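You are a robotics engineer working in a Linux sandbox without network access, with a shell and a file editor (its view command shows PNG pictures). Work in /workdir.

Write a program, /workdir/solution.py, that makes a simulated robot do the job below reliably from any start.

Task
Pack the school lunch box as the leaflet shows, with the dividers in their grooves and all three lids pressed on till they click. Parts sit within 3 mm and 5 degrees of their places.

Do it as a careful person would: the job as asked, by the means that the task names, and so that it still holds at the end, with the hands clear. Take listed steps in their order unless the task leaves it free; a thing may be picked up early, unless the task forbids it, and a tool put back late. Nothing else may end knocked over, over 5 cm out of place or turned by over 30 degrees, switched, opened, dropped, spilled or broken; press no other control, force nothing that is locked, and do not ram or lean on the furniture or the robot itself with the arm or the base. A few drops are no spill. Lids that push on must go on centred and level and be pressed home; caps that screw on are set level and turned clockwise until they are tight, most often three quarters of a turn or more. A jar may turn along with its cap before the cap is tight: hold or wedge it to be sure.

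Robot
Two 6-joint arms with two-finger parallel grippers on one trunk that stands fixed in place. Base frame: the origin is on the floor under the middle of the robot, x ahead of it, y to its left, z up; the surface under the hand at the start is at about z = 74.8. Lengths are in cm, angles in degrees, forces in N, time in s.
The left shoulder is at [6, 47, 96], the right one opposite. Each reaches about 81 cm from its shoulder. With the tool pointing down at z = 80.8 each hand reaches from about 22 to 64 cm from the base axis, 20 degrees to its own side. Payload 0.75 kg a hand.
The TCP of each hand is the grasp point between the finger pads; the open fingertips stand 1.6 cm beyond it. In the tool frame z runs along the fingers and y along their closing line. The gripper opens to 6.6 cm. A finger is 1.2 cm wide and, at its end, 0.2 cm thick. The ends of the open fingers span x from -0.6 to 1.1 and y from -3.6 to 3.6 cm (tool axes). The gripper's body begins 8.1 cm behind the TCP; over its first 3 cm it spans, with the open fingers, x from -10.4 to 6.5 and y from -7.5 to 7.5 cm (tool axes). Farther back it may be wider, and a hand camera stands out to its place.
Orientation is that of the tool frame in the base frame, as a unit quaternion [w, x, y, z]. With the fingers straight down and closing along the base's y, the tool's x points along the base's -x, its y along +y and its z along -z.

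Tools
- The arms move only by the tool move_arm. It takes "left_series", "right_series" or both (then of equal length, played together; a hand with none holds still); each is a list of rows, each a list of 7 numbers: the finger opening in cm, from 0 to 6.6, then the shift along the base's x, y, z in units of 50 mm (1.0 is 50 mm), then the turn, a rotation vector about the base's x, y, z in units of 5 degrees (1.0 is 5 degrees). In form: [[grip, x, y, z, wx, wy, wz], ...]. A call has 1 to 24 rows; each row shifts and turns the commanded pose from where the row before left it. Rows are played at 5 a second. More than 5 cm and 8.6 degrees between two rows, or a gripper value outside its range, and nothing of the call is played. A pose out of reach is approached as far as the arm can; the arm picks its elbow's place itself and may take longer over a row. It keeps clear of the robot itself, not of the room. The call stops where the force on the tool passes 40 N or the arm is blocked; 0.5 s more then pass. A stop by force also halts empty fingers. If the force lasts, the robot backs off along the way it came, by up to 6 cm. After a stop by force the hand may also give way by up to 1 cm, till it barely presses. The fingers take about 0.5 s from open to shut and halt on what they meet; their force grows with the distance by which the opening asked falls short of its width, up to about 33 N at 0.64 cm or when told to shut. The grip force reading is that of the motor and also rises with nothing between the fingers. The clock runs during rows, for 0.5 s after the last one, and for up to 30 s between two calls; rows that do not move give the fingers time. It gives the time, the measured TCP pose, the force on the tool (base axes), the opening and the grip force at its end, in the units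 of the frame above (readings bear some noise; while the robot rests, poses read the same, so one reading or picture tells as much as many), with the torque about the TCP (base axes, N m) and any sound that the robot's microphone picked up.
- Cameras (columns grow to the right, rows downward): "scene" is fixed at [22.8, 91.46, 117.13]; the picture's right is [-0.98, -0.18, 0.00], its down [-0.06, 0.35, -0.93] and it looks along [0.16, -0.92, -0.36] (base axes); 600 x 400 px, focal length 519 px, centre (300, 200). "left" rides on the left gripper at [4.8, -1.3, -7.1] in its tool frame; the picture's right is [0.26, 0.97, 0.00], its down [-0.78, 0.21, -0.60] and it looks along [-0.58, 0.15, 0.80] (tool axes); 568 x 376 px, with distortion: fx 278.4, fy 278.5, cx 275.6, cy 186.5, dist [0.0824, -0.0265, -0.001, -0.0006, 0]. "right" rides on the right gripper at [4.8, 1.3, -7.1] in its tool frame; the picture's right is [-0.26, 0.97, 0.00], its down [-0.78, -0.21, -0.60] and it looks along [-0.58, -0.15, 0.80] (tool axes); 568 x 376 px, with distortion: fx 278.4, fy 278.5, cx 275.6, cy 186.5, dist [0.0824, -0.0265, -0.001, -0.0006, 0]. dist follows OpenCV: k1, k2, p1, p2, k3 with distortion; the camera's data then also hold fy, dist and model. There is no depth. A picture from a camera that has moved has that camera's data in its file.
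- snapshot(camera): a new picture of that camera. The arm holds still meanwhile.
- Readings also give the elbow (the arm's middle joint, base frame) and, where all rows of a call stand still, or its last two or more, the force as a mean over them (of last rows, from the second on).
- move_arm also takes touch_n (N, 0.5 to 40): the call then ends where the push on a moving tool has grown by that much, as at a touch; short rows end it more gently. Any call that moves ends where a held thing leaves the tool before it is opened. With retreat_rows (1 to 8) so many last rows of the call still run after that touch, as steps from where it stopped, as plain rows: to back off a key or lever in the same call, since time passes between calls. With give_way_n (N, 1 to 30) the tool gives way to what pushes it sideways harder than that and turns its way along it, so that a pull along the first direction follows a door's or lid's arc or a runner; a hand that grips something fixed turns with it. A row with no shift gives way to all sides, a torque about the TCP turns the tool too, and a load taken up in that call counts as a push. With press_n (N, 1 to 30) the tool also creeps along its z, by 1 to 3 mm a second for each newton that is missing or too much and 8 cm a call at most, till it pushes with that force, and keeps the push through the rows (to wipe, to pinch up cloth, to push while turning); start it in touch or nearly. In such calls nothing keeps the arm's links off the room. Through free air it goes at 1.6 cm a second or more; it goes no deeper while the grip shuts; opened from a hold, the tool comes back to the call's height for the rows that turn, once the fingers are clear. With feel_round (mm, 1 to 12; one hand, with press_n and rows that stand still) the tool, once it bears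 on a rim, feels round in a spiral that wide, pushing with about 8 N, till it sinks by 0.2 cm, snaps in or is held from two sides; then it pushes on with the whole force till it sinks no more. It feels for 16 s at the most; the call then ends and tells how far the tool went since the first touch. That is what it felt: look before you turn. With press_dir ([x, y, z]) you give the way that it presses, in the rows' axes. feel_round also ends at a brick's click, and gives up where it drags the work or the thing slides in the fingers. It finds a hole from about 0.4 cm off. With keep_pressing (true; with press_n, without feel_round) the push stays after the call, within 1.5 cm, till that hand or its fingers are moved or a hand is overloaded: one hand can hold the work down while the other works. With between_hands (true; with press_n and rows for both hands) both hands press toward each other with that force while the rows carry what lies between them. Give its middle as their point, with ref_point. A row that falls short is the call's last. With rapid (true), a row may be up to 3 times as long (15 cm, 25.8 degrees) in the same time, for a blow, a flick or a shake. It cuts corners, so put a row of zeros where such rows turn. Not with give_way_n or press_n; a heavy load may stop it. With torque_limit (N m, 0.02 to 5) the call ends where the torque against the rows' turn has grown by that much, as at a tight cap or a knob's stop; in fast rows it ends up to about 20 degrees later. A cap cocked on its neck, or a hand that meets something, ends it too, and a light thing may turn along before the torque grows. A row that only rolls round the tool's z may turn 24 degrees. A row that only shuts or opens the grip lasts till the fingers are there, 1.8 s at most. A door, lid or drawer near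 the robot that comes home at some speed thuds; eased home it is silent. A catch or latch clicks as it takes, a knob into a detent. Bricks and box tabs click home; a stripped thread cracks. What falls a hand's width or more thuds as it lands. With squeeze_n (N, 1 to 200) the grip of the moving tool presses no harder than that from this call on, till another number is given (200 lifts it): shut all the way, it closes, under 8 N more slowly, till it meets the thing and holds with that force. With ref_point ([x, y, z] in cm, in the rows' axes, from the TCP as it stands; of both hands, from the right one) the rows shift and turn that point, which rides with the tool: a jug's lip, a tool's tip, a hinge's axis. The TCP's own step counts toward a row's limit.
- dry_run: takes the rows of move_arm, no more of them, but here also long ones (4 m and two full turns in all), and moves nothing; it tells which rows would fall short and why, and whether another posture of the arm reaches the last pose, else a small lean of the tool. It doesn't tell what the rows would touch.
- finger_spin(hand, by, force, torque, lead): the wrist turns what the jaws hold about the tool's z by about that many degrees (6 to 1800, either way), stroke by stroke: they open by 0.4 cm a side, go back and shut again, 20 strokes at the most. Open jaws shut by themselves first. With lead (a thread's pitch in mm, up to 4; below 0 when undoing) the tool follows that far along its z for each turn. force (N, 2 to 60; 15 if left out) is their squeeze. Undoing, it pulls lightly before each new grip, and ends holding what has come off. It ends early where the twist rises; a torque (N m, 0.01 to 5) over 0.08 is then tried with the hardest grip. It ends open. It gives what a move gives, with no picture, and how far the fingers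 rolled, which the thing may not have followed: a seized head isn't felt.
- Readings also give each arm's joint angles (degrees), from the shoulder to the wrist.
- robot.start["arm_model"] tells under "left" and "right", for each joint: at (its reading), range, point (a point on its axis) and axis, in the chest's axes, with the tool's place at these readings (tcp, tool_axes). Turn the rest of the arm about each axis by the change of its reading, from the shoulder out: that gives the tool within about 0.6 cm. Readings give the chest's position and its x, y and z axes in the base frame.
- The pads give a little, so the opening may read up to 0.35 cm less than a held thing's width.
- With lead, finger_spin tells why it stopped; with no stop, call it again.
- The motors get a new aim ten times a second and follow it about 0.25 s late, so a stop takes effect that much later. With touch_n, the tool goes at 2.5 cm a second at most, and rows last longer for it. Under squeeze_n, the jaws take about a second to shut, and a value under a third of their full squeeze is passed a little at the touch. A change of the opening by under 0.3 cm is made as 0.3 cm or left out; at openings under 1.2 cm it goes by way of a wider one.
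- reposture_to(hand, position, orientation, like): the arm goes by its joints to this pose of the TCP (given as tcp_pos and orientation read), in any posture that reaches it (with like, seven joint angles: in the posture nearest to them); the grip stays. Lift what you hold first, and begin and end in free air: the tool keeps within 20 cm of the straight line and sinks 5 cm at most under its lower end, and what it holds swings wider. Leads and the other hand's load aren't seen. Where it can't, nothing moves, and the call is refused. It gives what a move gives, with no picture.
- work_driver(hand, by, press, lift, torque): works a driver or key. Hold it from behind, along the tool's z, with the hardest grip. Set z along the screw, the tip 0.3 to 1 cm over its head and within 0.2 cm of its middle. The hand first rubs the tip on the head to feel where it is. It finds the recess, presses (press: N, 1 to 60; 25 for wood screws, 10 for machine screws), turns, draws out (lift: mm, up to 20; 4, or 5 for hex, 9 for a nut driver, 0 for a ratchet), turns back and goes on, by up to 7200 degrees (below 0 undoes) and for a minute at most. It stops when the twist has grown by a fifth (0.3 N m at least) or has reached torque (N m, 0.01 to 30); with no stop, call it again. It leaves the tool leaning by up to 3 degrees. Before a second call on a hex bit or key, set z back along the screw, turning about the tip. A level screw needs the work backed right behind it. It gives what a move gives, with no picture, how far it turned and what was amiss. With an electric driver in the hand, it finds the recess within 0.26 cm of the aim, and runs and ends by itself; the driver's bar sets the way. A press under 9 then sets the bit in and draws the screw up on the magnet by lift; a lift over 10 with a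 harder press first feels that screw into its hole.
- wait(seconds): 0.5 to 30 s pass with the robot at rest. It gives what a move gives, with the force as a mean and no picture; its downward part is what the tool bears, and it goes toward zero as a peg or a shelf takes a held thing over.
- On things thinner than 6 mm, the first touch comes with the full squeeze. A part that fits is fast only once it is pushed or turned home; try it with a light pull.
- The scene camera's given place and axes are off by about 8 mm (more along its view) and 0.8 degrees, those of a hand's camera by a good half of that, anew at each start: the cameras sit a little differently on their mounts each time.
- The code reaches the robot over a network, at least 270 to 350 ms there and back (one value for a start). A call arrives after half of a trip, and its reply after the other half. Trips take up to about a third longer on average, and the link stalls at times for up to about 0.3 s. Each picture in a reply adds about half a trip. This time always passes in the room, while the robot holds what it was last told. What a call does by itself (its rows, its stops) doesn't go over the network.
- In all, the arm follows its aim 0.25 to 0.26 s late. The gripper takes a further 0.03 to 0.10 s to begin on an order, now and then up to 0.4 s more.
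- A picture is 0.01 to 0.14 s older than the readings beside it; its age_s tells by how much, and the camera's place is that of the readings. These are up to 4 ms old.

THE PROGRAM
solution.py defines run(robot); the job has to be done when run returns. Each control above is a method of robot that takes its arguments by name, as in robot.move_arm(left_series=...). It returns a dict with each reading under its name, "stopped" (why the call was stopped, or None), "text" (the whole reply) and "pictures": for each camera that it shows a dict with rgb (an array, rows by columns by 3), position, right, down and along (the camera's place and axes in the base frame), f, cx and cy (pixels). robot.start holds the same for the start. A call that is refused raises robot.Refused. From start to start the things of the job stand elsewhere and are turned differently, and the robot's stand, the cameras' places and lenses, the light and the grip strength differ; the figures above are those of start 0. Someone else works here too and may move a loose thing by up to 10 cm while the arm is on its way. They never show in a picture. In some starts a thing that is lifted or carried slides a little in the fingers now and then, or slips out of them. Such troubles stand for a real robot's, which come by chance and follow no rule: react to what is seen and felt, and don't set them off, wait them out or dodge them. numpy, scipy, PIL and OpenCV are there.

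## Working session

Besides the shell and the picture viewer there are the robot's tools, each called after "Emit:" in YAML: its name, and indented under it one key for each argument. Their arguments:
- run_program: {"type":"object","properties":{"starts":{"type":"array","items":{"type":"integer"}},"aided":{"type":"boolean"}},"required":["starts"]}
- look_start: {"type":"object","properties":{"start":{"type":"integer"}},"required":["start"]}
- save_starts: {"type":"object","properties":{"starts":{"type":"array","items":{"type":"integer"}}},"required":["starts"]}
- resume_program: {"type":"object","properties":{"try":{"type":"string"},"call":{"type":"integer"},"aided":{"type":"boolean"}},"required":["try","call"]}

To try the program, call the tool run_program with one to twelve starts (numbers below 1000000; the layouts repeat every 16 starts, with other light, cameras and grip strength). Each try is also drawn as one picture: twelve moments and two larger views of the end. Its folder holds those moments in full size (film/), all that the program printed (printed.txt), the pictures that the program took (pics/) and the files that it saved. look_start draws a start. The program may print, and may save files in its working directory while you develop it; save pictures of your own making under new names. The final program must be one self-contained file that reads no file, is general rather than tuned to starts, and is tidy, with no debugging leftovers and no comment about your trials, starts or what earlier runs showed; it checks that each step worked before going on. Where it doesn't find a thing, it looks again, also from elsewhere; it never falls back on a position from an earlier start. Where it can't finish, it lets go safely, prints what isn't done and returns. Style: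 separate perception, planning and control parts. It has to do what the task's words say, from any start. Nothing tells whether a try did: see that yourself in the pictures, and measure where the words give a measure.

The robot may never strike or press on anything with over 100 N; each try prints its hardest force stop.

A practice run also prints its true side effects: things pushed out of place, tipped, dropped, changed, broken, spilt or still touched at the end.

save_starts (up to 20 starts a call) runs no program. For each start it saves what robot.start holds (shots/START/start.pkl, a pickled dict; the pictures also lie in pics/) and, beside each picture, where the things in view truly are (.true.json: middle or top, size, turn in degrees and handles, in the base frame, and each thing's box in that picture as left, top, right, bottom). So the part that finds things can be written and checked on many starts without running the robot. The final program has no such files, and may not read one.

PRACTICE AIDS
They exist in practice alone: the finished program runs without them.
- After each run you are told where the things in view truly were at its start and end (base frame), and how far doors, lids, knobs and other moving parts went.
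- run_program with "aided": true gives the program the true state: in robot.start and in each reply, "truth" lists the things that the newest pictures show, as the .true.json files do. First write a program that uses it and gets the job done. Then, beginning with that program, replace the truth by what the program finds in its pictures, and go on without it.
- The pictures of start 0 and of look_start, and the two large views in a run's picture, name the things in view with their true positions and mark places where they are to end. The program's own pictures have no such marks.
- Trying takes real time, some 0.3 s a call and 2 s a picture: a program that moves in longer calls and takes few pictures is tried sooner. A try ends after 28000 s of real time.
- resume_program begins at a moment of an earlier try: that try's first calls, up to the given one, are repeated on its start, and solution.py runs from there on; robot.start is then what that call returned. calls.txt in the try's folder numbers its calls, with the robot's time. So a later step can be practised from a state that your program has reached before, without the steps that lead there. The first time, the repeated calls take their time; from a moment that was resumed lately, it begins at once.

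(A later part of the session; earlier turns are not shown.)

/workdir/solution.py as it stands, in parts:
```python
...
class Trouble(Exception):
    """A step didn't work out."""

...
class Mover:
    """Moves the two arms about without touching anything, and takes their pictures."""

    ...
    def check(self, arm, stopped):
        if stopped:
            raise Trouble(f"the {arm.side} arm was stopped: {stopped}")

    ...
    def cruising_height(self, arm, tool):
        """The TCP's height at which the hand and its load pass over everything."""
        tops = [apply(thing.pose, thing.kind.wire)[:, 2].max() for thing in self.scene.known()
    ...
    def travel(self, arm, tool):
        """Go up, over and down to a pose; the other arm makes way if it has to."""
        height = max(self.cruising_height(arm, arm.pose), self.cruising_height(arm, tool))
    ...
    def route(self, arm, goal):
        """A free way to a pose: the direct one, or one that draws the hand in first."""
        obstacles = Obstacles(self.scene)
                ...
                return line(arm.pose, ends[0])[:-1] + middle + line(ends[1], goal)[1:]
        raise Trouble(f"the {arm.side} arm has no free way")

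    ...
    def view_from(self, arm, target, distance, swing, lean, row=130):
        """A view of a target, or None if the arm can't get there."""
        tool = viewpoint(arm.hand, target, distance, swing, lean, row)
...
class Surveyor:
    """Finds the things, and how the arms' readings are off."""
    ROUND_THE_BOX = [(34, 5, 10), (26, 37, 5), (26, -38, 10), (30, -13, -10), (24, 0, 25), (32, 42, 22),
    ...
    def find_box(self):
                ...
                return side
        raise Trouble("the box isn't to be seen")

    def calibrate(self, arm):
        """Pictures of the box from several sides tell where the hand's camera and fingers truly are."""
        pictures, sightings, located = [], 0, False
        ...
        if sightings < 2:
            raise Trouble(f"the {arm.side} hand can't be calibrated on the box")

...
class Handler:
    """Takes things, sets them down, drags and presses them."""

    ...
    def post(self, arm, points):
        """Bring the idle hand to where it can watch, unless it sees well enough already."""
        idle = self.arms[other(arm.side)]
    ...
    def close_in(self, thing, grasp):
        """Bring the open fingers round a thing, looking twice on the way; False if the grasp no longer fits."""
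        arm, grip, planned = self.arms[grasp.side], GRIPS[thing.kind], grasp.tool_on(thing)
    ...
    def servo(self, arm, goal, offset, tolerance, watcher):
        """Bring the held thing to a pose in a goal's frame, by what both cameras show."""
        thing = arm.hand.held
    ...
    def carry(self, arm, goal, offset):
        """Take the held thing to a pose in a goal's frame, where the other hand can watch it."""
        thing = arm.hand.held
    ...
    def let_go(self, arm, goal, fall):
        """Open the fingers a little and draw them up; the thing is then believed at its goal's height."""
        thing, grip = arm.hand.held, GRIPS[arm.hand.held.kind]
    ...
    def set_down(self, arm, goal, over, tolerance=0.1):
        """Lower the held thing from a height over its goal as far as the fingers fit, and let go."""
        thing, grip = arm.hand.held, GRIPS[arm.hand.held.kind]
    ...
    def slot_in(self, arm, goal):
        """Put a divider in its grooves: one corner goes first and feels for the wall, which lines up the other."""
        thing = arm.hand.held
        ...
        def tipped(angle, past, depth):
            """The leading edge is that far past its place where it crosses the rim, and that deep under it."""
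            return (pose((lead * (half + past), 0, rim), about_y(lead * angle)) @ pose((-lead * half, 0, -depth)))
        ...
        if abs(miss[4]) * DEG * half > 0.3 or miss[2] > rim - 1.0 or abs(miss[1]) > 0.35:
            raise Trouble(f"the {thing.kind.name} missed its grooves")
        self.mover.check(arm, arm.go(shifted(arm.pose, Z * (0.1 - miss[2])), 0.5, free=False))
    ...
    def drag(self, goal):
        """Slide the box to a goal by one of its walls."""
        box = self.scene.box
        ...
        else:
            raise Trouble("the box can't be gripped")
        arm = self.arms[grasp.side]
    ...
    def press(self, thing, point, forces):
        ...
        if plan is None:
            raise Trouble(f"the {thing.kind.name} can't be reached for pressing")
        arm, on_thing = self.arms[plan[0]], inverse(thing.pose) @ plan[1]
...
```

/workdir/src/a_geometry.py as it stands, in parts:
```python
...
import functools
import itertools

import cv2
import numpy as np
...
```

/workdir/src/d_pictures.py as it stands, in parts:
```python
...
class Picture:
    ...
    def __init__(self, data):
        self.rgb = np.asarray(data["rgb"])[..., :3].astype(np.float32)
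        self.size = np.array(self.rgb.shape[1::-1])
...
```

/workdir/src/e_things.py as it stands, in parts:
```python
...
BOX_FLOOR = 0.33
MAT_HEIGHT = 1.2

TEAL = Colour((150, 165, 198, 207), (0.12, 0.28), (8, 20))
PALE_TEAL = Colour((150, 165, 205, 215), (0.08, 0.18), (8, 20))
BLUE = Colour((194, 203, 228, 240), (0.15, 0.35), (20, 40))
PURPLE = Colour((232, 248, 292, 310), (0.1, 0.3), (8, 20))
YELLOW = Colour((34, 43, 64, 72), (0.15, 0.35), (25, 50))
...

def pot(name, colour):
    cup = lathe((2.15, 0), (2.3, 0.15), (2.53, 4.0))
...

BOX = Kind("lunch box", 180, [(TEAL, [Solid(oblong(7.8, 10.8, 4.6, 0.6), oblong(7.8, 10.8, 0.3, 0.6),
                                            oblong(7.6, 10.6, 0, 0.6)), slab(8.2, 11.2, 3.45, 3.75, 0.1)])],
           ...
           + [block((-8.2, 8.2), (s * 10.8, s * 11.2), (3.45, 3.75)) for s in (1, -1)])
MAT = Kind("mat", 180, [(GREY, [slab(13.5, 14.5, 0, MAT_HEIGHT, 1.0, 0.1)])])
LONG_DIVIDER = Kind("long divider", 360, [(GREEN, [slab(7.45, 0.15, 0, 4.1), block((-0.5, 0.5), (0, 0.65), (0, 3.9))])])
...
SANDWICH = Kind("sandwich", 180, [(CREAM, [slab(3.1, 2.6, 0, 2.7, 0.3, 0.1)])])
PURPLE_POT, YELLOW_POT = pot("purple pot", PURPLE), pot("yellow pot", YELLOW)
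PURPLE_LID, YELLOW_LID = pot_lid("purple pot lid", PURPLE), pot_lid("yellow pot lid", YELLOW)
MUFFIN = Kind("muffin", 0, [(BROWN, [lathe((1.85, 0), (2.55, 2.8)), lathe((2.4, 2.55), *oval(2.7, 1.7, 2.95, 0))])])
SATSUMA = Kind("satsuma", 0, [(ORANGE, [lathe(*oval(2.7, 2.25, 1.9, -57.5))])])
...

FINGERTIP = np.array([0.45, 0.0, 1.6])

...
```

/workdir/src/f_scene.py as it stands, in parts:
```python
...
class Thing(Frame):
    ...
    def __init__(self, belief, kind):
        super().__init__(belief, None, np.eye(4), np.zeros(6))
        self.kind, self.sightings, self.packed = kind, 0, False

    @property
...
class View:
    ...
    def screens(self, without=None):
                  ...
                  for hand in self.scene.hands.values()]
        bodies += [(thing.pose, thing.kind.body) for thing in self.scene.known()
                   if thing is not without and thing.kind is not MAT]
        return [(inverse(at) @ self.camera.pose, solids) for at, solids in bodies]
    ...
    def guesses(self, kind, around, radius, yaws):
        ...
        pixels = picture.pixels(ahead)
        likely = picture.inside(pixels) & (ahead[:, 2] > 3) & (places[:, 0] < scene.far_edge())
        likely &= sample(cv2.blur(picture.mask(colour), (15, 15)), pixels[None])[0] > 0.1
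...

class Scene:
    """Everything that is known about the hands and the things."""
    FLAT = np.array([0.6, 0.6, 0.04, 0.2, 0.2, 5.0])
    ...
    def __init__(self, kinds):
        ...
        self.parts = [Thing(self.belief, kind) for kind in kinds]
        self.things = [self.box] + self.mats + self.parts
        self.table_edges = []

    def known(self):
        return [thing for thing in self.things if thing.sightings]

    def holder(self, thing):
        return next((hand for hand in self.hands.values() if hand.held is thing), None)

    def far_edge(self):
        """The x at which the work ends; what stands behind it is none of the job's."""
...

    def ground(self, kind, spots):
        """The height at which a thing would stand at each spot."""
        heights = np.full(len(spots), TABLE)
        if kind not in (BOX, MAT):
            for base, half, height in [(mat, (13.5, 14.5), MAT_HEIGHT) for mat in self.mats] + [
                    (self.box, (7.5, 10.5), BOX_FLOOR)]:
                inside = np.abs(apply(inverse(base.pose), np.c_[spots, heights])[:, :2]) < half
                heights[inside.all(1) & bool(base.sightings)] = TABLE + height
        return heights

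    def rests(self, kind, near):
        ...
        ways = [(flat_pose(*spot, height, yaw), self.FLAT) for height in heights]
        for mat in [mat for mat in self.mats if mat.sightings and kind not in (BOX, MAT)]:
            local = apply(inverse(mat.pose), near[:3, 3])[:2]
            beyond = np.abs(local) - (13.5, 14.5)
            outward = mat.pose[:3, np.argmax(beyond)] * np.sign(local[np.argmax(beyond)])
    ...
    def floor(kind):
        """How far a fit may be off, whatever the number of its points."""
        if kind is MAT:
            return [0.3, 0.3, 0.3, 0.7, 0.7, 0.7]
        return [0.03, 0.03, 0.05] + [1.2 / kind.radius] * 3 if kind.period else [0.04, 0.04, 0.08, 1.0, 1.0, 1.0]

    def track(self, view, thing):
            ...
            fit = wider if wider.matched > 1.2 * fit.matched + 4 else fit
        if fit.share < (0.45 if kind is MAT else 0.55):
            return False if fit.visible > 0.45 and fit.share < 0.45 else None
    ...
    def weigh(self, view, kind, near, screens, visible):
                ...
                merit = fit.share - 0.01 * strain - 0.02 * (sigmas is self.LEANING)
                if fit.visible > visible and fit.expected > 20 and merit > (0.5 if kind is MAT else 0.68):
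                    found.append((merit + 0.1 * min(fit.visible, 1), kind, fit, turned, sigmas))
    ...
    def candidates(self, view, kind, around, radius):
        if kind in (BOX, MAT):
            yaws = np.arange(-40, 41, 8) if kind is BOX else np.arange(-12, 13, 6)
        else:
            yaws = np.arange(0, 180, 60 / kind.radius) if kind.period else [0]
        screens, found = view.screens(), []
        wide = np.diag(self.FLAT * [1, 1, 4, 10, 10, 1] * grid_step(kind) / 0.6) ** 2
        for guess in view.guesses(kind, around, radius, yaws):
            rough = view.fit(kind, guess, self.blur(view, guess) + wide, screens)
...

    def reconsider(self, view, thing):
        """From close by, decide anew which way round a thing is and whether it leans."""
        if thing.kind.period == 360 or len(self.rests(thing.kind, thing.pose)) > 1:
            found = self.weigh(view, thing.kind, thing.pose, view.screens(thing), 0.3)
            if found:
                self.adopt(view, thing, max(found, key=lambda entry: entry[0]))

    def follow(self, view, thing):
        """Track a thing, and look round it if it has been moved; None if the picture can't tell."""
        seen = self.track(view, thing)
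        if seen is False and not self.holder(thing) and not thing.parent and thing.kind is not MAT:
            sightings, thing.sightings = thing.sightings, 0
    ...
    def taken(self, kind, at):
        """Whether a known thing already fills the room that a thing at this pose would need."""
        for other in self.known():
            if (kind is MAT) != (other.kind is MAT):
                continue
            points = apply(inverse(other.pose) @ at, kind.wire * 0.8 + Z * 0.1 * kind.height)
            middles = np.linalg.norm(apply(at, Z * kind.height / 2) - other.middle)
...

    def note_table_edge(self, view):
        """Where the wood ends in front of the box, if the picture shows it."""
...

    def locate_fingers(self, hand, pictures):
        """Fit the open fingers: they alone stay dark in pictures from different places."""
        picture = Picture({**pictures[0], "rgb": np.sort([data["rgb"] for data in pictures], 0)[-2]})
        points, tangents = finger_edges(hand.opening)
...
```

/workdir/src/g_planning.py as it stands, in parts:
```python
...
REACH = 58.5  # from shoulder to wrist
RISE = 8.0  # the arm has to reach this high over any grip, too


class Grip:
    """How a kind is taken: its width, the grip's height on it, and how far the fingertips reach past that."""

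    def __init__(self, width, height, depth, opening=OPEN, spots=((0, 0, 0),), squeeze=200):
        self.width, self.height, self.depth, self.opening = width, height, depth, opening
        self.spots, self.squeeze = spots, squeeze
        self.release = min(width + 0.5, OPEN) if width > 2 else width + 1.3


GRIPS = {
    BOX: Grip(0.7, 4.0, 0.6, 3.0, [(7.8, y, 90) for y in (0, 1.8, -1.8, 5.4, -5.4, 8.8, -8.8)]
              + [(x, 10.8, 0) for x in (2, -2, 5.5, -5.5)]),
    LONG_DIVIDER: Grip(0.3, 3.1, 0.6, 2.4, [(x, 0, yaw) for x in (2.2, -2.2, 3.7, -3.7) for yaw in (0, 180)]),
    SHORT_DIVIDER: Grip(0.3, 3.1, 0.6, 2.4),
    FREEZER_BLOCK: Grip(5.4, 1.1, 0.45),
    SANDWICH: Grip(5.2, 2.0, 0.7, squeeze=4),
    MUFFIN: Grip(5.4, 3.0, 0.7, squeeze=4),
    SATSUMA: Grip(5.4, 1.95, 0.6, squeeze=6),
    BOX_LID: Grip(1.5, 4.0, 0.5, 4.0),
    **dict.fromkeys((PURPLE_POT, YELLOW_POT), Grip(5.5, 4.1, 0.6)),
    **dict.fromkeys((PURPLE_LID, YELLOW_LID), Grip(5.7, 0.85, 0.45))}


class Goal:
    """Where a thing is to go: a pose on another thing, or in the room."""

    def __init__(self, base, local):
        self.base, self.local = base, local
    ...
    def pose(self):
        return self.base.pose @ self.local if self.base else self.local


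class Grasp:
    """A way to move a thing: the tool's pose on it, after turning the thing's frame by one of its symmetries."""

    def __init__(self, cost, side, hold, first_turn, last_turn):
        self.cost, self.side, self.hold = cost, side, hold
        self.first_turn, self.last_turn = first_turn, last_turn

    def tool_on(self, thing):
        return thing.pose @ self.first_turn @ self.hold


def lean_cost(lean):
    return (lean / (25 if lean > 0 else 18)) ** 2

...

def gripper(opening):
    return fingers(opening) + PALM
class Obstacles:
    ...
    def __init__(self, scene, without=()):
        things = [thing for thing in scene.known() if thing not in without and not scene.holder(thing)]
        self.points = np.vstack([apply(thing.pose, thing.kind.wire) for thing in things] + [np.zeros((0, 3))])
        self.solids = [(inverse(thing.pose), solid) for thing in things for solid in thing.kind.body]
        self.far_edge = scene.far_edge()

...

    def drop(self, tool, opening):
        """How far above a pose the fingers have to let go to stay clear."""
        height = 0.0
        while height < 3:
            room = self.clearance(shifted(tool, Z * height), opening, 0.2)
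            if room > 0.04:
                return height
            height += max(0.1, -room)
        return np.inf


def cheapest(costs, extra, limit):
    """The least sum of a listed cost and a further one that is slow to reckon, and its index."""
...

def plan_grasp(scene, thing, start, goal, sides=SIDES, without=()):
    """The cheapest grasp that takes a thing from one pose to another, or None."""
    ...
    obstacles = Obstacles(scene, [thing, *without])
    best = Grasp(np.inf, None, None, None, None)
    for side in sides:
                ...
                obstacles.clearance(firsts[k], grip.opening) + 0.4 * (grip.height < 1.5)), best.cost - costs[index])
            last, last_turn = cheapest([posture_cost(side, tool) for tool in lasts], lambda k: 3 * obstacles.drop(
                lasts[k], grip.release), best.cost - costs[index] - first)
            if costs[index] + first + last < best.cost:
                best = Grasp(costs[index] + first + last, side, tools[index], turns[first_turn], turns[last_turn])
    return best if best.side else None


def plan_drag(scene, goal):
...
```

```bash
cd /workdir && git add -A src dev >/dev/null 2>&1; git -c user.name=me -c user.email=me@x commit -qm "before job" ; python3 - <<'EOF'
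import re
def sub(path, old, new, count=1):
    s=open(path).read()
    assert s.count(old)>=1, (path, old)
    assert count!=1 or s.count(old)==1, (path, old, s.count(old))
    open(path,'w').write(s.replace(old,new))
def cut(path, start, end, new=''):
    s=open(path).read(); a=s.index(start); b=s.index(end,a) if end else len(s)
    open(path,'w').write(s[:a]+new+s[b:])
open('dev/ed.py','w').write('''def sub(path, old, new, count=1):
    path='/workdir/src/'+[f for f in __import__('os').listdir('/workdir/src') if f.startswith(path)][0]
    s=open(path).read()
    assert s.count(old)>=1, (path, old)
    assert count!=1 or s.count(old)==1, (path, old, s.count(old))
    open(path,'w').write(s.replace(old,new))
def cut(path, start, end, new=''):
    path='/workdir/src/'+[f for f in __import__('os').listdir('/workdir/src') if f.startswith(path)][0]
    s=open(path).read(); assert s.count(start)==1,(start,s.count(start)); a=s.index(start); b=s.index(end,a+1) if end else len(s)
    open(path,'w').write(s[:a]+new+s[b:])
''')
exec(open('dev/ed.py').read())

# ---- things
sub('e','PURPLE = Colour((232, 248, 292, 310)','PURPLE = Colour((232, 248, 300, 325)')
cut('e','def pot(name, colour):','BOX = Kind(','''def pot_kinds(name, colour):
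    """A snack pot, its lid, and the two as one."""
    cup = lathe((2.15, 0), (2.3, 0.15), (2.53, 4.0))
    collar = lathe((2.67, 3.95), (2.77, 4.1), (2.56, 4.9), (2.46, 5.0))
    lid, lid_on = [lathe((2.83, z), (2.85, z + 1.09), (2.74, z + 1.2)) for z in (0, POT_LID_SEAT)]
    return (Kind(f"{name} pot", 0, [(colour, [cup, collar])]), Kind(f"{name} pot lid", 0, [(colour, [lid])]),
            Kind(f"closed {name} pot", 0, [(colour, [cup, collar, lid_on])]))


''')
cut('e','PURPLE_POT, YELLOW_POT = pot(','MUFFIN =','''PURPLE_POT, PURPLE_LID, CLOSED_PURPLE_POT = pot_kinds("purple", PURPLE)
YELLOW_POT, YELLOW_LID, CLOSED_YELLOW_POT = pot_kinds("yellow", YELLOW)
''')
sub('e','MAT_HEIGHT = 1.2\n','MAT_HEIGHT = 1.2\nMAT_HALF = (13.5, 14.5)\nPOT_LID_SEAT = 4.47\n')
sub('e','[slab(13.5, 14.5, 0, MAT_HEIGHT, 1.0, 0.1)]','[slab(*MAT_HALF, 0, MAT_HEIGHT, 1.0, 0.1)]')
sub('e','''FINGERTIP = np''','''DIVIDERS = (LONG_DIVIDER, SHORT_DIVIDER)
LIDS = (PURPLE_LID, YELLOW_LID, BOX_LID)

FINGERTIP = np''')

# ---- scene
sub('f','''        self.kind, self.sightings, self.packed = kind, 0, False
''','''        self.kind, self.sightings = kind, 0
''')
sub('f','''class Scene:
''','''class TableMap:
    """The table from above as the pictures show it: wood counts for one, grey for minus one."""
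    CELL = 0.5

    def __init__(self):
        self.xs, self.ys = np.arange(10, 85, self.CELL), np.arange(-70, 80, self.CELL)
        self.points = np.stack(np.meshgrid(self.xs, self.ys, [TABLE + 0.8], indexing="ij"), -1)[:, :, 0]
        self.votes, self.weights = np.zeros((2, len(self.xs), len(self.ys)))

    def add(self, view):
        picture, ahead = view.picture, apply(inverse(view.camera.pose), self.points)
        pixels = picture.pixels(ahead)
        clear = picture.inside(pixels) & (ahead[..., 2] > 5)
        clear &= ~hidden(ahead / np.maximum(ahead[..., 2:], 1), ahead[..., 2], view.screens())
        weights = clear * ((view.camera.pose[2, 3] - TABLE) / np.linalg.norm(ahead, axis=-1)) ** 6
        self.votes += weights * sample(picture.mask(WOOD) - picture.mask(GREY), pixels)
        self.weights += weights

    @property
    def wood(self):
        return (self.votes / (self.weights + 0.02)).astype(np.float32)

    def mat(self, side_of, sign):
        """The pose of the grey oblong on one side of a place, and how well wood surrounds it, up to 2."""
        offsets = np.arange(-40, 41) * self.CELL
        grid = np.stack(np.meshgrid(offsets, offsets, indexing="ij"), -1)
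        allowed = (np.abs(self.xs - side_of[0])[:, None] < 20) & (np.abs(sign * (self.ys - side_of[1]) - 35) < 15)
        found = []
        for yaw in np.arange(-8, 8.1, 1.0):
            beyond = (np.abs(grid @ about_z(yaw)[:2, :2]) - MAT_HALF).max(-1)
            outer, inner = np.interp(beyond, [0, 0.4, 3], [0, 1, 0]), np.interp(beyond, [-3, -0.4, 0], [0.05, 1, 0])
            pattern = (outer / outer.sum() - inner / inner.sum()).astype(np.float32)
            scores = cv2.filter2D(self.wood, -1, pattern, borderType=cv2.BORDER_CONSTANT) * allowed
            row, column = np.unravel_index(np.argmax(scores), scores.shape)
            found.append((flat_pose(self.xs[row], self.ys[column], TABLE, yaw), scores[row, column]))
        return max(found, key=lambda entry: entry[1])

    def near_edge(self, mats):
        """The x at which the wood begins in front of the mats."""
        corners = np.vstack([apply(mat.pose, MAT.foot) for mat in mats])
        span = (self.ys > corners[:, 1].min()) & (self.ys < corners[:, 1].max())
        profile = self.votes[:, span].sum(1) / (self.weights[:, span].sum(1) + 1e-3)
        rises = np.correlate(profile, np.repeat([-1, 1], 5), "same") * (self.xs < corners[:, 0].min())
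        return self.xs[np.argmax(rises)] if rises.max() > 2.5 else corners[:, 0].min()


class Scene:
''')
sub('f','''        self.table_edges = []

''','''        self.near_edge, self.far_edge = 0.0, 85.0

''')
cut('f','    def far_edge(self):','    def ground(self','''    def settle_mats(self, table_map):
        """Take the two mats and the room to work in from a map; False if it doesn't show them well."""
        found = [table_map.mat(self.box.place, sign) for sign in (1, -1)]
        if min(score for _, score in found) < 0.8:
            return False
        for mat, (at, _) in zip(self.mats, found):
            mat.local, mat.sightings = at, 1
        self.near_edge = table_map.near_edge(self.mats)
        self.far_edge = max(apply(mat.pose, MAT.foot)[:, 0].max() for mat in self.mats) + 3
        return True

''')
sub('f','scene.far_edge())','scene.far_edge)')
sub('f','''        if kind not in (BOX, MAT):
            for base, half, height in [(mat, (13.5, 14.5), MAT_HEIGHT) for mat in self.mats] + [
                    (self.box, (7.5, 10.5), BOX_FLOOR)]:
                inside = np.abs(apply(inverse(base.pose), np.c_[spots, heights])[:, :2]) < half
                heights[inside.all(1) & bool(base.sightings)] = TABLE + height
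''','''        bases = [(mat, MAT_HALF, MAT_HEIGHT) for mat in self.mats] + [(self.box, (7.5, 10.5), BOX_FLOOR)]
        for base, half, height in bases:
            if base.sightings and base.kind is not kind:
                inside = np.abs(apply(inverse(base.pose), np.c_[spots, heights])[:, :2]) < half
                heights[inside.all(1)] = TABLE + height
''')
sub('f','if mat.sightings and kind not in (BOX, MAT)]:','if mat.sightings]:')
sub('f','np.abs(local) - (13.5, 14.5)','np.abs(local) - MAT_HALF')
sub('f','''        if kind is MAT:
            return [0.3, 0.3, 0.3, 0.7, 0.7, 0.7]
''','')
sub('f','if fit.share < (0.45 if kind is MAT else 0.55):','if fit.share < 0.55:')
sub('f','merit > (0.5 if kind is MAT else 0.68):','merit > 0.68:')
sub('f','''        if kind in (BOX, MAT):
            yaws = np.arange(-40, 41, 8) if kind is BOX else np.arange(-12, 13, 6)
        else:
            yaws = np.arange(0, 180, 60 / kind.radius) if kind.period else [0]
''','''        yaws = np.arange(0, 180, 60 / kind.radius) if kind.period else [0]
        if kind is BOX:
            yaws = np.arange(-40, 41, 8)
''')
sub('f',' and not thing.parent and thing.kind is not MAT:',' and not thing.parent:')
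sub('f','''        for other in self.known():
            if (kind is MAT) != (other.kind is MAT):
                continue
''','''        for other in self.known():
''')
cut('f','    def note_table_edge(','    def locate_fingers(')
sub('f','''        self.things = [self.box] + self.mats + self.parts
''','''        self.things = [self.box] + self.parts
''')
sub('f','''for thing in self.scene.known()
                   if thing is not without and thing.kind is not MAT]''','''for thing in self.scene.known() if thing is not without]''')
sub('f','''        return [thing for thing in self.things if thing.sightings]
''','''        """The loose things whose places are known."""
        return [thing for thing in self.things if thing.sightings]
''')
EOF
python3 - <<'EOF'
exec(open('/workdir/dev/u1.py').read())
L=load('010_start5')
class C: pass
class V:
    def __init__(s,e):
        s.picture=Picture(e['c']); s.camera=C(); s.camera.pose=e['cam']; s.e=e
    def screens(s):
        e=s.e; b=[(t,fingers(o)+(PALM if k!=e['side'] else [])) for k,(t,o) in e['tools'].items()]+[(e['things'][0][1],BOX.body)]
        return [(inverse(a)@e['cam'],x) for a,x in b]
m=TableMap(); import time
for i in range(11,19):
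    t=time.time(); m.add(V(L[i])); r=[m.mat(L[i]['things'][0][1][:3,3],s) for s in (1,-1)]
    ms=[C(),C()]; ms[0].pose,ms[1].pose=r[0][0],r[1][0]
    print(i,[(P[:2,3],round(yaw_of(P)),round(float(s),2)) for P,s in r],m.near_edge(ms),round(time.time()-t,2))
    if i==16: im=((m.wood+1)*127).astype(np.uint8)[::-1,::-1]
cv2.imwrite('/workdir/tmp/a.png',cv2.resize(im,None,fx=3,fy=3,interpolation=0))
EOF
```

```text
11 [(array([44.5, 34.5]), 0, 0.93), (array([ 49.5, -16. ]), 8, 0.03)] 26.5 0.18
12 [(array([44.5, 34.5]), 0, 0.93), (array([ 44. , -26.5]), 4, 0.85)] 26.5 0.16
13 [(array([44.5, 34.5]), 0, 1.07), (array([ 44. , -26.5]), 4, 0.86)] 26.5 0.15
14 [(array([44.5, 34.5]), 0, 1.08), (array([ 44. , -26.5]), 4, 0.85)] 26.5 0.15
15 [(array([44.5, 34.5]), 0, 1.08), (array([ 44. , -26.5]), 4, 0.85)] 26.5 0.15
16 [(array([44.5, 34.5]), 0, 1.08), (array([ 44. , -26.5]), 3, 0.87)] 26.5 0.15
17 [(array([44.5, 34.5]), 0, 1.07), (array([ 44. , -26.5]), 3, 0.87)] 26.5 0.15
18 [(array([44.5, 34.5]), 0, 1.07), (array([ 44. , -26.5]), 3, 0.88)] 26.5 0.16bash: git: command not found
```

View /workdir/tmp/a.png

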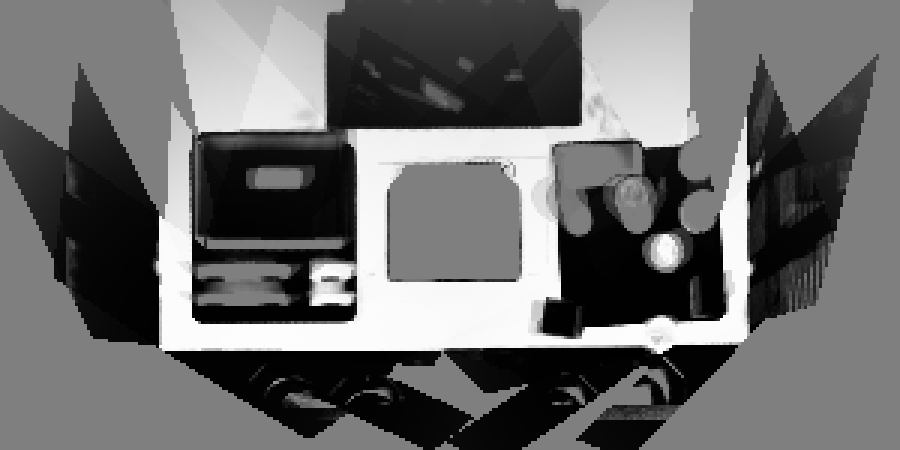

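```bash
cd /workdir && mkdir -p backup && cp -r src backup/src_a && python3 - <<'EOF'
import json,glob
for s in range(16):
    seen={}
    for f in glob.glob(f'shots/{s}/pics/*.true.json'):
        d=json.load(open(f))
        for t in (d if isinstance(d,list) else d.get('things',d.get('truth'))):
            if 'board' in t['name'] or t['name']=='teal lunch box': seen[t['name']]=(t['centre'],t['size'],t['yaw'])
    print(s,seen)
EOF
python3 - <<'EOF'
import pickle
L=pickle.load(open('/workdir/runs/010_start5/log.pkl','rb'))
for k,v in L[-1]['truth'].items():
    if 'board' in k or 'leaf' in k: print(k,v)
print(L[-1]['truth'].keys())
EOF
```

```text
0 {'teal lunch box': ([46.2, 3.8, 77.1], [22.4, 16.4, 4.6], -90.0), 'grey snack board': ([46.2, -26.2, 75.4], [27.0, 29.0, 1.2], -90.0)}
1 {'teal lunch box': ([46.2, 13.8, 77.1], [22.4, 16.4, 4.6], -90.0), 'grey snack board': ([45.2, -16.4, 75.4], [27.0, 29.0, 1.2], -90.0)}
2 {'teal lunch box': ([51.2, 3.8, 77.1], [22.4, 16.4, 4.6], -90.0), 'grey snack board': ([51.2, -26.2, 75.4], [27.0, 29.0, 1.2], -90.0)}
3 {'teal lunch box': ([46.2, 3.8, 77.1], [22.4, 16.4, 4.6], -90.0), 'white draining board': ([45.5, 33.8, 76.0], [27.0, 29.0, 2.4], -92.0)}
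4 {'teal lunch box': ([46.2, 3.8, 77.1], [22.4, 16.4, 4.6], -90.0), 'grey snack board': ([46.2, -26.2, 75.4], [27.0, 29.0, 1.2], -90.0)}
5 {'teal lunch box': ([46.2, 3.8, 77.1], [22.4, 16.4, 4.6], -90.0), 'grey snack board': ([45.2, -27.1, 75.4], [27.0, 29.0, 1.2], -87.0)}
6 {'teal lunch box': ([46.2, 3.8, 77.1], [22.4, 16.4, 4.6], -90.0), 'white draining board': ([45.6, 36.8, 76.0], [27.0, 29.0, 2.4], -87.0)}
7 {'teal lunch box': ([46.2, 3.8, 77.1], [22.4, 16.4, 4.6], -90.0), 'grey snack board': ([45.5, -26.8, 75.4], [27.0, 29.0, 1.2], -91.0)}
8 {'teal lunch box': ([46.2, 3.8, 77.1], [22.4, 16.4, 4.6], -90.0), 'grey snack board': ([46.2, -26.2, 75.4], [27.0, 29.0, 1.2], -90.0)}
9 {'teal lunch box': ([46.2, -6.2, 77.1], [22.4, 16.4, 4.6], -90.0), 'white draining board': ([45.7, 25.7, 76.0], [27.0, 29.0, 2.4], -91.0)}
10 {'teal lunch box': ([51.2, -6.2, 77.1], [22.4, 16.4, 4.6], -90.0), 'grey snack board': ([51.2, -36.2, 75.4], [27.0, 29.0, 1.2], -90.0)}
11 {'teal lunch box': ([51.2, -1.2, 77.1], [22.4, 16.4, 4.6], -90.0), 'grey snack board': ([50.3, -30.7, 75.4], [27.0, 29.0, 1.2], -93.0)}
12 {'teal lunch box': ([56.2, 8.8, 77.1], [22.4, 16.4, 4.6], -90.0)}
13 {'teal lunch box': ([46.2, 8.8, 77.1], [22.4, 16.4, 4.6], -90.0), 'grey snack board': ([46.2, -21.2, 75.4], [27.0, 29.0, 1.2], -90.0)}
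14 {'teal lunch box': ([46.2, 13.8, 77.1], [22.4, 16.4, 4.6], -90.0), 'grey snack board': ([46.2, -16.2, 75.4], [27.0, 29.0, 1.2], -90.0)}
15 {'teal lunch box': ([46.2, -6.2, 77.1], [22.4, 16.4, 4.6], -90.0), 'grey snack board': ([45.5, -36.2, 75.4], [27.0, 29.0, 1.2], -91.0)}
grey snack board [{'name': 'grey snack board', 'centre': [45.2, -27.1, 75.4], 'size': [27.0, 29.0, 1.2], 'yaw': -87.0, 'tilt': 0, 'foot_top_z': [74.8, 76.0]}]
white draining board [{'name': 'white draining board', 'centre': [46.9, 33.7, 76.0], 'size': [27.0, 29.0, 2.4], 'yaw': -90.0, 'tilt': 0, 'foot_top_z': [74.8, 77.2]}]
dict_keys(['chocolate muffin', 'lunch box lid', 'short divider', 'purple snack pot', 'purple pot lid', 'yellow snack pot', 'long divider', 'teal lunch box', 'yellow pot lid', 'grey snack board', 'freezer block', 'sandwich quarter', 'satsuma', 'white draining board'])
```

```bash
cd /workdir && python3 - <<'EOF'
exec(open('dev/ed.py').read())
sub('e','MAT_HALF = (13.5, 14.5)','MAT_HALF = (14.5, 13.5)')

# ---- planning
cut('g','class Grip:','class Goal:','''class Grip:
    """How a kind is taken: its width, the grip's height on it, and how far the fingertips reach past that.

    Only to be shifted, the thing may be gripped higher by what is to spare."""

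    def __init__(self, width, height, depth, opening=OPEN, spots=((0, 0, 0),), squeeze=200, spare=0.0):
        self.width, self.height, self.depth, self.opening = width, height, depth, opening
        self.spots, self.squeeze, self.spare = spots, squeeze, spare
        self.release = width + (0.45 if width > 2 else 1.3)


GRIPS = {
    BOX: Grip(0.7, 4.0, 0.6, 3.0, [(7.8, y, 90) for y in (0, 1.8, -1.8, 5.4, -5.4, 8.8, -8.8)]
              + [(x, 10.8, 0) for x in (2, -2, 5.5, -5.5)]),
    LONG_DIVIDER: Grip(0.3, 3.1, 0.6, 2.4, [(x, 0, yaw) for x in (2.2, -2.2, 3.7, -3.7) for yaw in (0, 180)]),
    SHORT_DIVIDER: Grip(0.3, 3.1, 0.6, 2.4),
    FREEZER_BLOCK: Grip(5.4, 1.1, 0.45),
    SANDWICH: Grip(5.2, 2.0, 0.7, squeeze=4, spare=1.1),
    MUFFIN: Grip(5.4, 3.0, 0.6, squeeze=4, spare=1.0),
    SATSUMA: Grip(5.4, 1.95, 0.45, squeeze=6, spare=1.3),
    BOX_LID: Grip(1.5, 4.0, 0.5, 4.0),
    **dict.fromkeys((PURPLE_POT, YELLOW_POT), Grip(5.5, 4.2, 0.5, spare=0.5)),
    **dict.fromkeys((CLOSED_PURPLE_POT, CLOSED_YELLOW_POT), Grip(5.7, 5.1, 0.55, spare=0.4)),
    **dict.fromkeys((PURPLE_LID, YELLOW_LID), Grip(5.7, 0.85, 0.45))}


''')
sub('g','''        return self.base.pose @ self.local if self.base else self.local
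''','''        return self.base.pose @ self.local if self.base else self.local

    def turned(self, symmetry):
        return Goal(self.base, self.local @ symmetry)

    def nearest(self, thing):
        """The same goal, turned by that symmetry of a thing which lies nearest to its pose."""
        yaw, period = yaw_of(inverse(self.pose) @ thing.pose), thing.kind.period
        return self.turned(flat_pose(0, 0, 0, yaw - wrap(yaw, period) if period else yaw))

    def miss(self, thing):
        """How far a thing's middle is off sideways and in height, and by what angle it is turned and tilted."""
        local = inverse(self.nearest(thing).pose) @ thing.pose
        shift = local[:3, 3] + (local[:3, 2] - Z) * thing.kind.height / 2
        return np.linalg.norm(shift[:2]), abs(shift[2]), abs(yaw_of(local)), tilt_of(local)
''')
sub('g','''    def __init__(self, cost, side, hold, first_turn, last_turn):
        self.cost, self.side, self.hold = cost, side, hold
''','''    def __init__(self, cost, side, hold, opening, first_turn, last_turn):
        self.cost, self.side, self.hold, self.opening = cost, side, hold, opening
''')
sub('g','''def gripper(opening):''','''def direct_costs(kind, start, goals):
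    """A quick estimate of what it costs one hand to bring a thing from a pose to each of some others."""
    return np.min([holds(kind)[1] + reach_costs(kind, side, start) + reach_costs(kind, side, goals)
                   for side in SIDES], axis=(0, 2))


def handling_costs(kind, poses):
    """A quick estimate of what it costs the better hand to grip a thing at each of some poses."""
    return np.min([holds(kind)[1] + reach_costs(kind, side, poses) for side in SIDES], axis=(0, 2))


def transfer_costs(kind, start, goals):
    """Like direct_costs, but a thing that stands by itself may be set down on the way for the other hand."""
    relayed = EXTRA_MOVE + 4 + min(handling_costs(kind, start)[0], 10) + handling_costs(kind, goals)
    return np.minimum(direct_costs(kind, start, goals), np.inf if kind in DIVIDERS else relayed)


def gripper(opening):''')
sub('g','RISE = 8.0 ','EXTRA_MOVE = 5.0  # what one more move costs, as against reaching far or leaning the hand\nRISE = 8.0 ')
sub('g','''        things = [thing for thing in scene.known() if thing not in without and not scene.holder(thing)]
''','''        things = [thing for thing in scene.known() + scene.mats
                  if thing.sightings and thing not in without and not scene.holder(thing)]
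''')
sub('g','self.far_edge = scene.far_edge()','self.far_edge = scene.far_edge')
cut('g','    def drop(self','def cheapest(','''    def drop(self, tool, opening):
        """How far above a pose the fingers have to stay to be clear."""
        height = 0.0
        while height < 6:
            room = self.clearance(shifted(tool, Z * height), opening, 0.2)
            if room > 0.04:
                return height
            height += max(0.1, -room)
        return np.inf


''')
sub('g','best = Grasp(np.inf, None, None, None, None)','best = Grasp(np.inf, None, None, None, None, None)')
sub('g','''lambda k: 3 * obstacles.drop(
                lasts[k], grip.release), best.cost - costs[index] - first)''','''lambda k: fall_cost(
                obstacles.drop(lasts[k], grip.release)), best.cost - costs[index] - first)''')
sub('g','''                best = Grasp(costs[index] + first + last, side, tools[index], turns[first_turn], turns[last_turn])
    return best if best.side else None
''','''                best = Grasp(costs[index] + first + last, side, tools[index], grip.opening,
                             turns[first_turn], turns[last_turn])
    return best if best.side else None


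def plan_shift(scene, thing, goal):
    """The cheapest grasp, as high on a thing as the walls round it demand, that shifts it a little; or None."""
    grip, (tools, costs, turns) = GRIPS[thing.kind], holds(thing.kind)
    obstacles, opening = Obstacles(scene, [thing]), min(grip.width + 0.9, OPEN)
    grasps = [Grasp(cost + posture_cost(side, thing.pose @ turned @ tool), side, tool, opening, turned, turned)
              for side in SIDES for tool, cost in zip(tools, costs) for turned in turns]

    def height(grasp):
        return max(obstacles.drop(grasp.tool_on(thing), opening),
                   obstacles.drop(goal @ grasp.last_turn @ grasp.hold, grip.release))

    _, index = cheapest([grasp.cost for grasp in grasps], lambda k: np.interp(
        height(grasps[k]), [0, grip.spare + 0.01], [0, 3], right=np.inf), np.inf)
    if index is None:
        return None
    grasps[index].hold = shifted(grasps[index].hold, Z * height(grasps[index]))
    return grasps[index]
''')
sub('g','''def plan_grasp(''','''def fall_cost(height):
    return 3 * height if height < 3.3 else np.inf


def plan_grasp(''')
cut('g','def plan_drag(','def plan_touch(','''def plan_drag(scene, goal):
    """The cheapest pinch on a wall by which to drag the box to a goal, or None."""
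    tools, costs, turns = holds(BOX)
    box, opening = scene.box, GRIPS[BOX].opening
    before = Obstacles(scene, [box])
    after = Obstacles(scene, [thing for thing in scene.things if thing is box or thing.parent])
    grasps = [Grasp(cost + posture_cost(side, box.pose @ turned @ tool) + posture_cost(side, goal @ turned @ tool),
                    side, tool, opening, turned, turned)
              for side in SIDES for tool, cost in zip(tools, costs) for turned in turns]
    _, index = cheapest([grasp.cost for grasp in grasps], lambda k: room_cost(min(
        before.clearance(grasps[k].tool_on(box), opening),
        after.clearance(goal @ grasps[k].first_turn @ grasps[k].hold, opening))), np.inf)
    return None if index is None else grasps[index]


''')
sub('g','range(0, 360, 15), range(0, 41, 5)):','range(0, 360, 15), range(0, 46, 5)):')
sub('g','''        bases = np.vstack([apply(thing.pose, thing.kind.foot) for thing in scene.mats + [scene.box] if thing.sightings])
        low, high = self.cells([(scene.near_edge() - 0.5, bases[:, 1].min()), (scene.far_edge(), bases[:, 1].max())])
''','''        mats = [apply(mat.pose, MAT.foot) for mat in scene.mats]
        sideways = np.vstack(mats)[:, 1]
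        low, high = self.cells([(scene.near_edge, sideways.min()), (scene.far_edge, sideways.max())])
''')
sub('g','''        for mat in [mat for mat in scene.mats if mat.sightings]:
            cv2.polylines(free, [self.hull(apply(mat.pose, MAT.foot))], True, 0)
''','''        cv2.polylines(free, [self.hull(points) for points in mats], True, 0)
''')
cut('g','def free_spots(','def skeleton(','''def in_the_way(scene, area):
    """The things outside the box that stand in an area."""
    return [thing for thing in scene.parts if thing.sightings and not thing.parent
            and thing.kind not in DIVIDERS + (BOX_LID,) and overlap(footprint(thing.kind, thing.pose), area)]


def lane(box, goal):
    """The area that the box needs on its way to a goal, with room for a finger."""
    return footprint(BOX, box.pose, goal, margin=1.2)


def plan_station(scene, tasks):
    """Where the box best stands for the tasks to come: (kind, its poses now, its place in the box)."""
    box, yaw = scene.box, np.mean([yaw_of(mat.pose) for mat in scene.mats])
    places = itertools.product(np.arange(scene.near_edge + 9, scene.near_edge + 22), box.place[1] + np.arange(-16, 17))
    poses = np.array([flat_pose(x, y, TABLE, yaw) for x, y in places])
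    poses = np.r_[[box.pose], poses[FloorPlan(scene).margins(BOX, poses) > 0.7]]
    costs = np.r_[0, np.full(len(poses) - 1, EXTRA_MOVE)]
    for kind, starts, local in tasks:
        costs += np.minimum(np.min([transfer_costs(kind, start, poses @ local) for start in starts], 0), 100)

    def effort(index):
        if index and plan_drag(scene, poses[index], lane(box, poses[index])) is None:
            return np.inf
        return EXTRA_MOVE * len(in_the_way(scene, lane(box, poses[index]))) if index else 0

    return poses[cheapest(costs, effort, np.inf)[1]]


def plan_rest(scene, thing, goal, keep_free):
    """The best free spot on a thing's way to a goal: the cost of both legs, the spot and the first grasp."""
    kind = thing.kind
    spots = np.array(list(itertools.product(np.arange(scene.near_edge + 3, scene.far_edge - 3), np.arange(-60, 60))))
    turns = [flat_pose(0, 0, 0, yaw) for yaw in (range(-90, 90, 15) if kind.period else [0])]
    others = [footprint(other.kind, other.pose) for other in scene.known() if other is not thing]
    floor = FloorPlan(scene, keep_free + others)
    spots = spots[floor.room[tuple(floor.cells(spots).T)] > GRIPS[kind].width / 2]
    poses = np.array([shifted(turned, place) for place in np.c_[spots, scene.ground(kind, spots)] for turned in turns])
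    poses = poses[floor.margins(kind, poses) > 0.8] if len(poses) else poses
    if not len(poses):
        return np.inf, None, None
    crowding = np.maximum(3.5 - FloorPlan(scene, others, False).margins(kind, poses), 0) ** 2 / 2
    costs = direct_costs(kind, thing.pose, poses) + transfer_costs(kind, goal, poses) + crowding
    costs += 0.03 * np.linalg.norm(poses[:, :3, 3] - thing.place, axis=1)
    best = (np.inf, None, None)
    for _ in range(10):
        index = np.argmin(costs)
        if costs[index] >= best[0]:
            break
        first = plan_grasp(scene, thing, thing.pose, poses[index])
        second = first and plan_grasp(scene, thing, poses[index], goal, without=[scene.box] + scene.packed())
        if first and first.cost + (second.cost if second else 40) + crowding[index] < best[0]:
            best = (first.cost + (second.cost if second else 40) + crowding[index], poses[index], first)
        costs[np.linalg.norm(poses[:, :3, 3] - poses[index, :3, 3], axis=1) < 2.5] = np.inf
    return best


def plan_draw(thing):
    """The point on a flat thing's top by which to draw it toward the nearer arm, and the shift."""
    toward = min(((shoulder - thing.place) * [1, 1, 0] for shoulder in SHOULDERS.values()), key=np.linalg.norm)
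    toward /= np.linalg.norm(toward)
    along = np.sign(thing.pose[:3, 0] @ toward) * 0.65 * thing.kind.wire[:, 0].max()
    return np.array([along, 0, thing.kind.height]), 8 * toward


''')
sub('g','''    def __init__(self, scene, footprints=()):
        free''','''    def __init__(self, scene, footprints=(), with_edges=True):
        free''')
sub('g','''        cv2.polylines(free, [self.hull(points) for points in mats], True, 0)
''','''        cv2.polylines(free, [self.hull(points) for points in mats], True, 0)
        free |= not with_edges
''')
sub('g','''def plan_drag(scene, goal):
    """The cheapest pinch on a wall by which to drag the box to a goal, or None."""
    tools, costs, turns = holds(BOX)
    box, opening = scene.box, GRIPS[BOX].opening
    before = Obstacles(scene, [box])
    after = Obstacles(scene, [thing for thing in scene.things if thing is box or thing.parent])
''','''def plan_drag(scene, goal):
    """The cheapest pinch on a wall by which to drag the box along its cleared lane to a goal, or None."""
    tools, costs, turns = holds(BOX)
    box, opening = scene.box, GRIPS[BOX].opening
    cleared = [box] + in_the_way(scene, lane(box, goal))
    before, after = Obstacles(scene, cleared), Obstacles(scene, cleared + scene.packed())
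''')
sub('g','plan_drag(scene, poses[index], lane(box, poses[index]))','plan_drag(scene, poses[index])')
sub('f','''    def holder(self, thing):''','''    def packed(self):
        return [thing for thing in self.known() if thing.parent and not self.holder(thing)]

    def holder(self, thing):''')

# ---- control
sub('a','import itertools\n','import itertools\nimport re\n')
sub('h','''self.clicks += "click" in reply["text"]''','''self.clicks += bool(re.search(r"heard:.*(snap|click)", reply["text"]))''')
EOF
cat > src/i_skills.py <<'EOF'


# =============================================================================
# Control: looking, taking, setting down and pressing
# =============================================================================
class Trouble(Exception):
    """A step didn't work out."""


def other(side):
    return SIDES[1 - SIDES.index(side)]


class Mover:
    """Moves the two arms about without touching anything, and takes their pictures."""

    def __init__(self, robot, scene):
        self.robot, self.scene = robot, scene
        self.arms = {side: Arm(robot, hand) for side, hand in scene.hands.items()}

    def check(self, arm, stopped):
        if stopped:
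            raise Trouble(f"the {arm.side} arm was stopped: {stopped}")

    def go(self, arm, tool, pace=1.0):
        self.check(arm, arm.go(tool, pace))

    def cruising_height(self, arm, tool):
        """The TCP's height at which the hand and its load pass over everything."""
        tops = [apply(thing.pose, thing.kind.wire)[:, 2].max() for thing in self.scene.known()
                if not self.scene.holder(thing)]
        points = np.vstack([solid.corners for solid in gripper(OPEN)])
        if arm.hand.held:
            points = np.vstack([points, apply(arm.hand.held.local, arm.hand.held.kind.wire)])
        return max(tops + [TABLE + 6.2]) + 1.8 - (points @ tool[2, :3]).min()

    def rise(self, arm, height=0.0):
        height = max(height, self.cruising_height(arm, arm.pose))
        if arm.pose[2, 3] < height - 0.5:
            self.go(arm, shifted(arm.pose, Z * (height - arm.pose[2, 3])), 1.5)
        if arm.adrift:
            arm.anchor(tool_at(arm.side, arm.joints.aim(arm.hand.flange.readings, 0)))

    def travel(self, arm, tool):
        """Go up, over and down to a pose; the other arm makes way if it has to."""
        height = max(self.cruising_height(arm, arm.pose), self.cruising_height(arm, tool))
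        self.rise(arm, height)
        over = shifted(tool, Z * max(0, height - tool[2, 3]))
        path = self.route(arm, over)
        idle = self.arms[other(arm.side)]
        if not all(arms_apart(arm.side, step, idle.side, idle.pose) for step in path[::2] + [tool]):
            self.park(idle)
        self.check(arm, arm.follow(path, 2.5 if arm.hand.held else 3.5))
        if over[2, 3] > tool[2, 3]:
            self.go(arm, tool, 1.5)

    def route(self, arm, goal):
        """A free way to a pose: the direct one, or one that draws the hand in first."""
        obstacles = Obstacles(self.scene)
        for share in (0, 0.25, 0.5):
            ends = [shifted(end, share * (SHOULDERS[arm.side] + 20 * X - end[:3, 3]) * [1, 1, 0])
                    for end in (arm.pose, goal)]
            middle = sweep(arm.side, *ends)
            if middle and all(obstacles.clearance(step, OPEN) > 0.3 for step in middle[1:-1:2]):
                return line(arm.pose, ends[0])[:-1] + middle + line(ends[1], goal)[1:]
        raise Trouble(f"the {arm.side} arm has no free way")

    def park(self, arm):
        sign = 1 if arm.side == "left" else -1
        home = pose((28, 38 * sign, 103), leaning(-20 * sign, 0))
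        if gap(arm.pose, home)[0] > 2:
            self.rise(arm)
            self.check(arm, arm.follow(self.route(arm, home)))

    def view(self, arm):
        data, hand = self.robot.snapshot(camera=arm.side)["pictures"][arm.side], arm.hand
        picture = Picture(data)
        hand.read(joints_for(arm.side, picture.given @ inverse(camera_mount(arm.side))))
        self.scene.belief.doubt(hand.flex, [0.03, 0.03, 0.03, 0.06, 0.06, 0.06])
        return View(self.scene, picture, hand.camera)

    def view_from(self, arm, target, distance, swing, lean, row=130):
        """A view of a target, or None if the arm can't get there."""
        tool = viewpoint(arm.hand, target, distance, swing, lean, row)
        if (posture_cost(arm.side, tool, 0) > 4 or tool[2, 3] < self.cruising_height(arm, tool) + 1
                or Obstacles(self.scene).clearance(tool, OPEN) < 1):
            return None
        self.travel(arm, tool)
        return self.view(arm)


class Surveyor:
    """Finds the things, and how the arms' readings are off."""
    ROUND_THE_BOX = [(34, 5, 10), (26, 37, 5), (26, -38, 10), (30, -13, -10), (24, 0, 25), (32, 42, 22),
                     (27, 17, -5), (30, -53, 20), (33, -23, 25), (34, 0, 25), (30, 17, 28), (38, 0, 25),
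                     (37, 20, 30), (37, -20, 30), (43, 0, 22), (43, 30, 25), (43, -30, 25)]
    OVER_A_SIDE = [((-2, 29), 40, 0, 0), ((-13, 18), 32, 0, -10), ((-10, 36), 32, -35, -10), ((7, 27), 32, 20, 12),
                   ((-13, 2), 32, 0, 5), ((-2, 27), 36, -50, 0), ((-4, 30), 36, 50, 0), ((4, 40), 30, 0, 10),
                   ((0, 0), 36, 0, 15), ((-12, 48), 30, 30, -10), ((-12, 28), 26, 60, 0), ((8, 12), 34, 0, 22)]

    def __init__(self, mover):
        self.mover, self.scene = mover, mover.scene
        self.middle = None

    def begin(self):
        for arm in self.mover.arms.values():
            self.mover.park(arm)
        first = self.find_box()
        for side in (first, other(first)):
            self.calibrate(self.mover.arms[side])
        self.middle = self.scene.box.place
        self.find_mats()
        self.look_around(self.scene.parts)

    def find_box(self):
        box = self.scene.box
        box.sightings = 0
        for (x, y), swing, side in itertools.product([(46, 0), (46, 20), (46, -20), (58, 0), (34, 0)], (0, 35), SIDES):
            view = self.mover.view_from(self.mover.arms[side], np.array([x, y, TABLE]), 42, swing, 12, 150)
            if view:
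                self.scene.search(view, [box], np.array([x, y]), 35)
            if box.sightings:
                return side
        raise Trouble("the box isn't to be seen")

    def calibrate(self, arm):
        """Pictures of the box from several sides tell where the hand's camera and fingers truly are."""
        pictures, sightings, located = [], 0, False
        for distance, swing, lean in self.ROUND_THE_BOX:
            view = self.mover.view_from(arm, self.scene.box.place + Z, distance, swing, lean)
            if view:
                sightings += bool(self.scene.follow(view, self.scene.box))
                pictures.append(view.picture)
                located = located or (len(pictures) > 3 and self.scene.locate_fingers(arm.hand, pictures))
            if sightings > 4 and located:
                return
        if sightings < 2:
            raise Trouble(f"the {arm.side} hand can't be calibrated on the box")

    def views(self, near=None):
        """Views of the table from one place after another, first of one spot if given, and what each is aimed at."""
        places = [(side, self.middle + (x, y * sign, 2), *manner) for (x, y), *manner in self.OVER_A_SIDE
                  for side, sign in (("left", 1), ("right", -1))]
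        if near is not None:
            side = min(SIDES, key=lambda side: np.linalg.norm(near - SHOULDERS[side]))
            places = [(side, np.r_[near[:2], TABLE + 2], *manner) for manner in self.ROUND_THE_BOX[:12:2]] + places
        for side, target, *manner in places:
            view = self.mover.view_from(self.mover.arms[side], target, *manner, 160)
            if view:
                yield view, target

    def find_mats(self):
        table_map = TableMap()
        for count, (view, _) in enumerate(self.views(), 1):
            self.scene.track(view, self.scene.box)
            table_map.add(view)
            if count >= 4 and self.scene.settle_mats(table_map):
                return
        raise Trouble("the board and the tray aren't to be seen")

    def look_around(self, things, near=None):
        """Look till each of some things has been seen twice; False if one wasn't seen at all."""
        scene = self.scene
        for view, target in self.views(near):
            for thing in scene.known():
                if scene.track(view, thing) is False and thing in things:
                    thing.sightings = max(min(thing.sightings, 3) - 2, 0)
            scene.search(view, [thing for thing in things if not thing.sightings], target, 35)
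            if all(thing.sightings > 1 for thing in things):
                break
        return all(thing.sightings for thing in things)


class Handler:
    """Takes things, sets them down, drags and presses them."""
    CLOSE_BY = [(24, 0, 0), (26, 0, 12), (30, 0, 20), (36, 0, 25), (42, 0, 25)]

    def __init__(self, mover):
        self.mover, self.scene, self.arms = mover, mover.scene, mover.arms

    @property
    def clicks(self):
        return sum(arm.clicks for arm in self.arms.values())

    def look(self, arm, thing, afresh=False):
        """Track the box, a thing and its neighbours; whether the thing showed, or None if the picture can't tell."""
        view, scene = self.mover.view(arm), self.scene
        near = [part for part in scene.known() if np.linalg.norm(part.place - thing.place) < part.kind.radius + 11]
        seen = {part: scene.follow(view, part) for part in dict.fromkeys([scene.box, thing, *near])}
        if afresh and scene.reconsider(view, thing):
            return True
        return seen[thing]

    def inspect(self, thing):
        """Look at a thing from above with both hands, and from more sides if that leaves doubt."""
        verdicts = []
        for arm in self.arms.values():
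            self.mover.rise(arm)
        for turned, arm in itertools.product((0, 45, -45), self.arms.values()):
            tools = [viewpoint(arm.hand, thing.middle, distance, swing + turned, lean, 150)
                     for distance, swing, lean in self.CLOSE_BY]
            tool = next((tool for tool in tools if posture_cost(arm.side, tool, 0) < 3), None)
            if tool is not None:
                self.mover.travel(arm, tool)
                verdicts.append(self.look(arm, thing))
            if abs(verdicts.count(True) - verdicts.count(False)) > 1:
                break
        if verdicts.count(True) <= verdicts.count(False):
            self.lose(thing)

    def lose(self, thing):
        thing.sightings = 0
        raise Trouble(f"the {thing.kind.name} isn't where it should be")

    def post(self, arm, points):
        """Bring the idle hand to where it can watch, unless it sees well enough already."""
        idle = self.arms[other(arm.side)]
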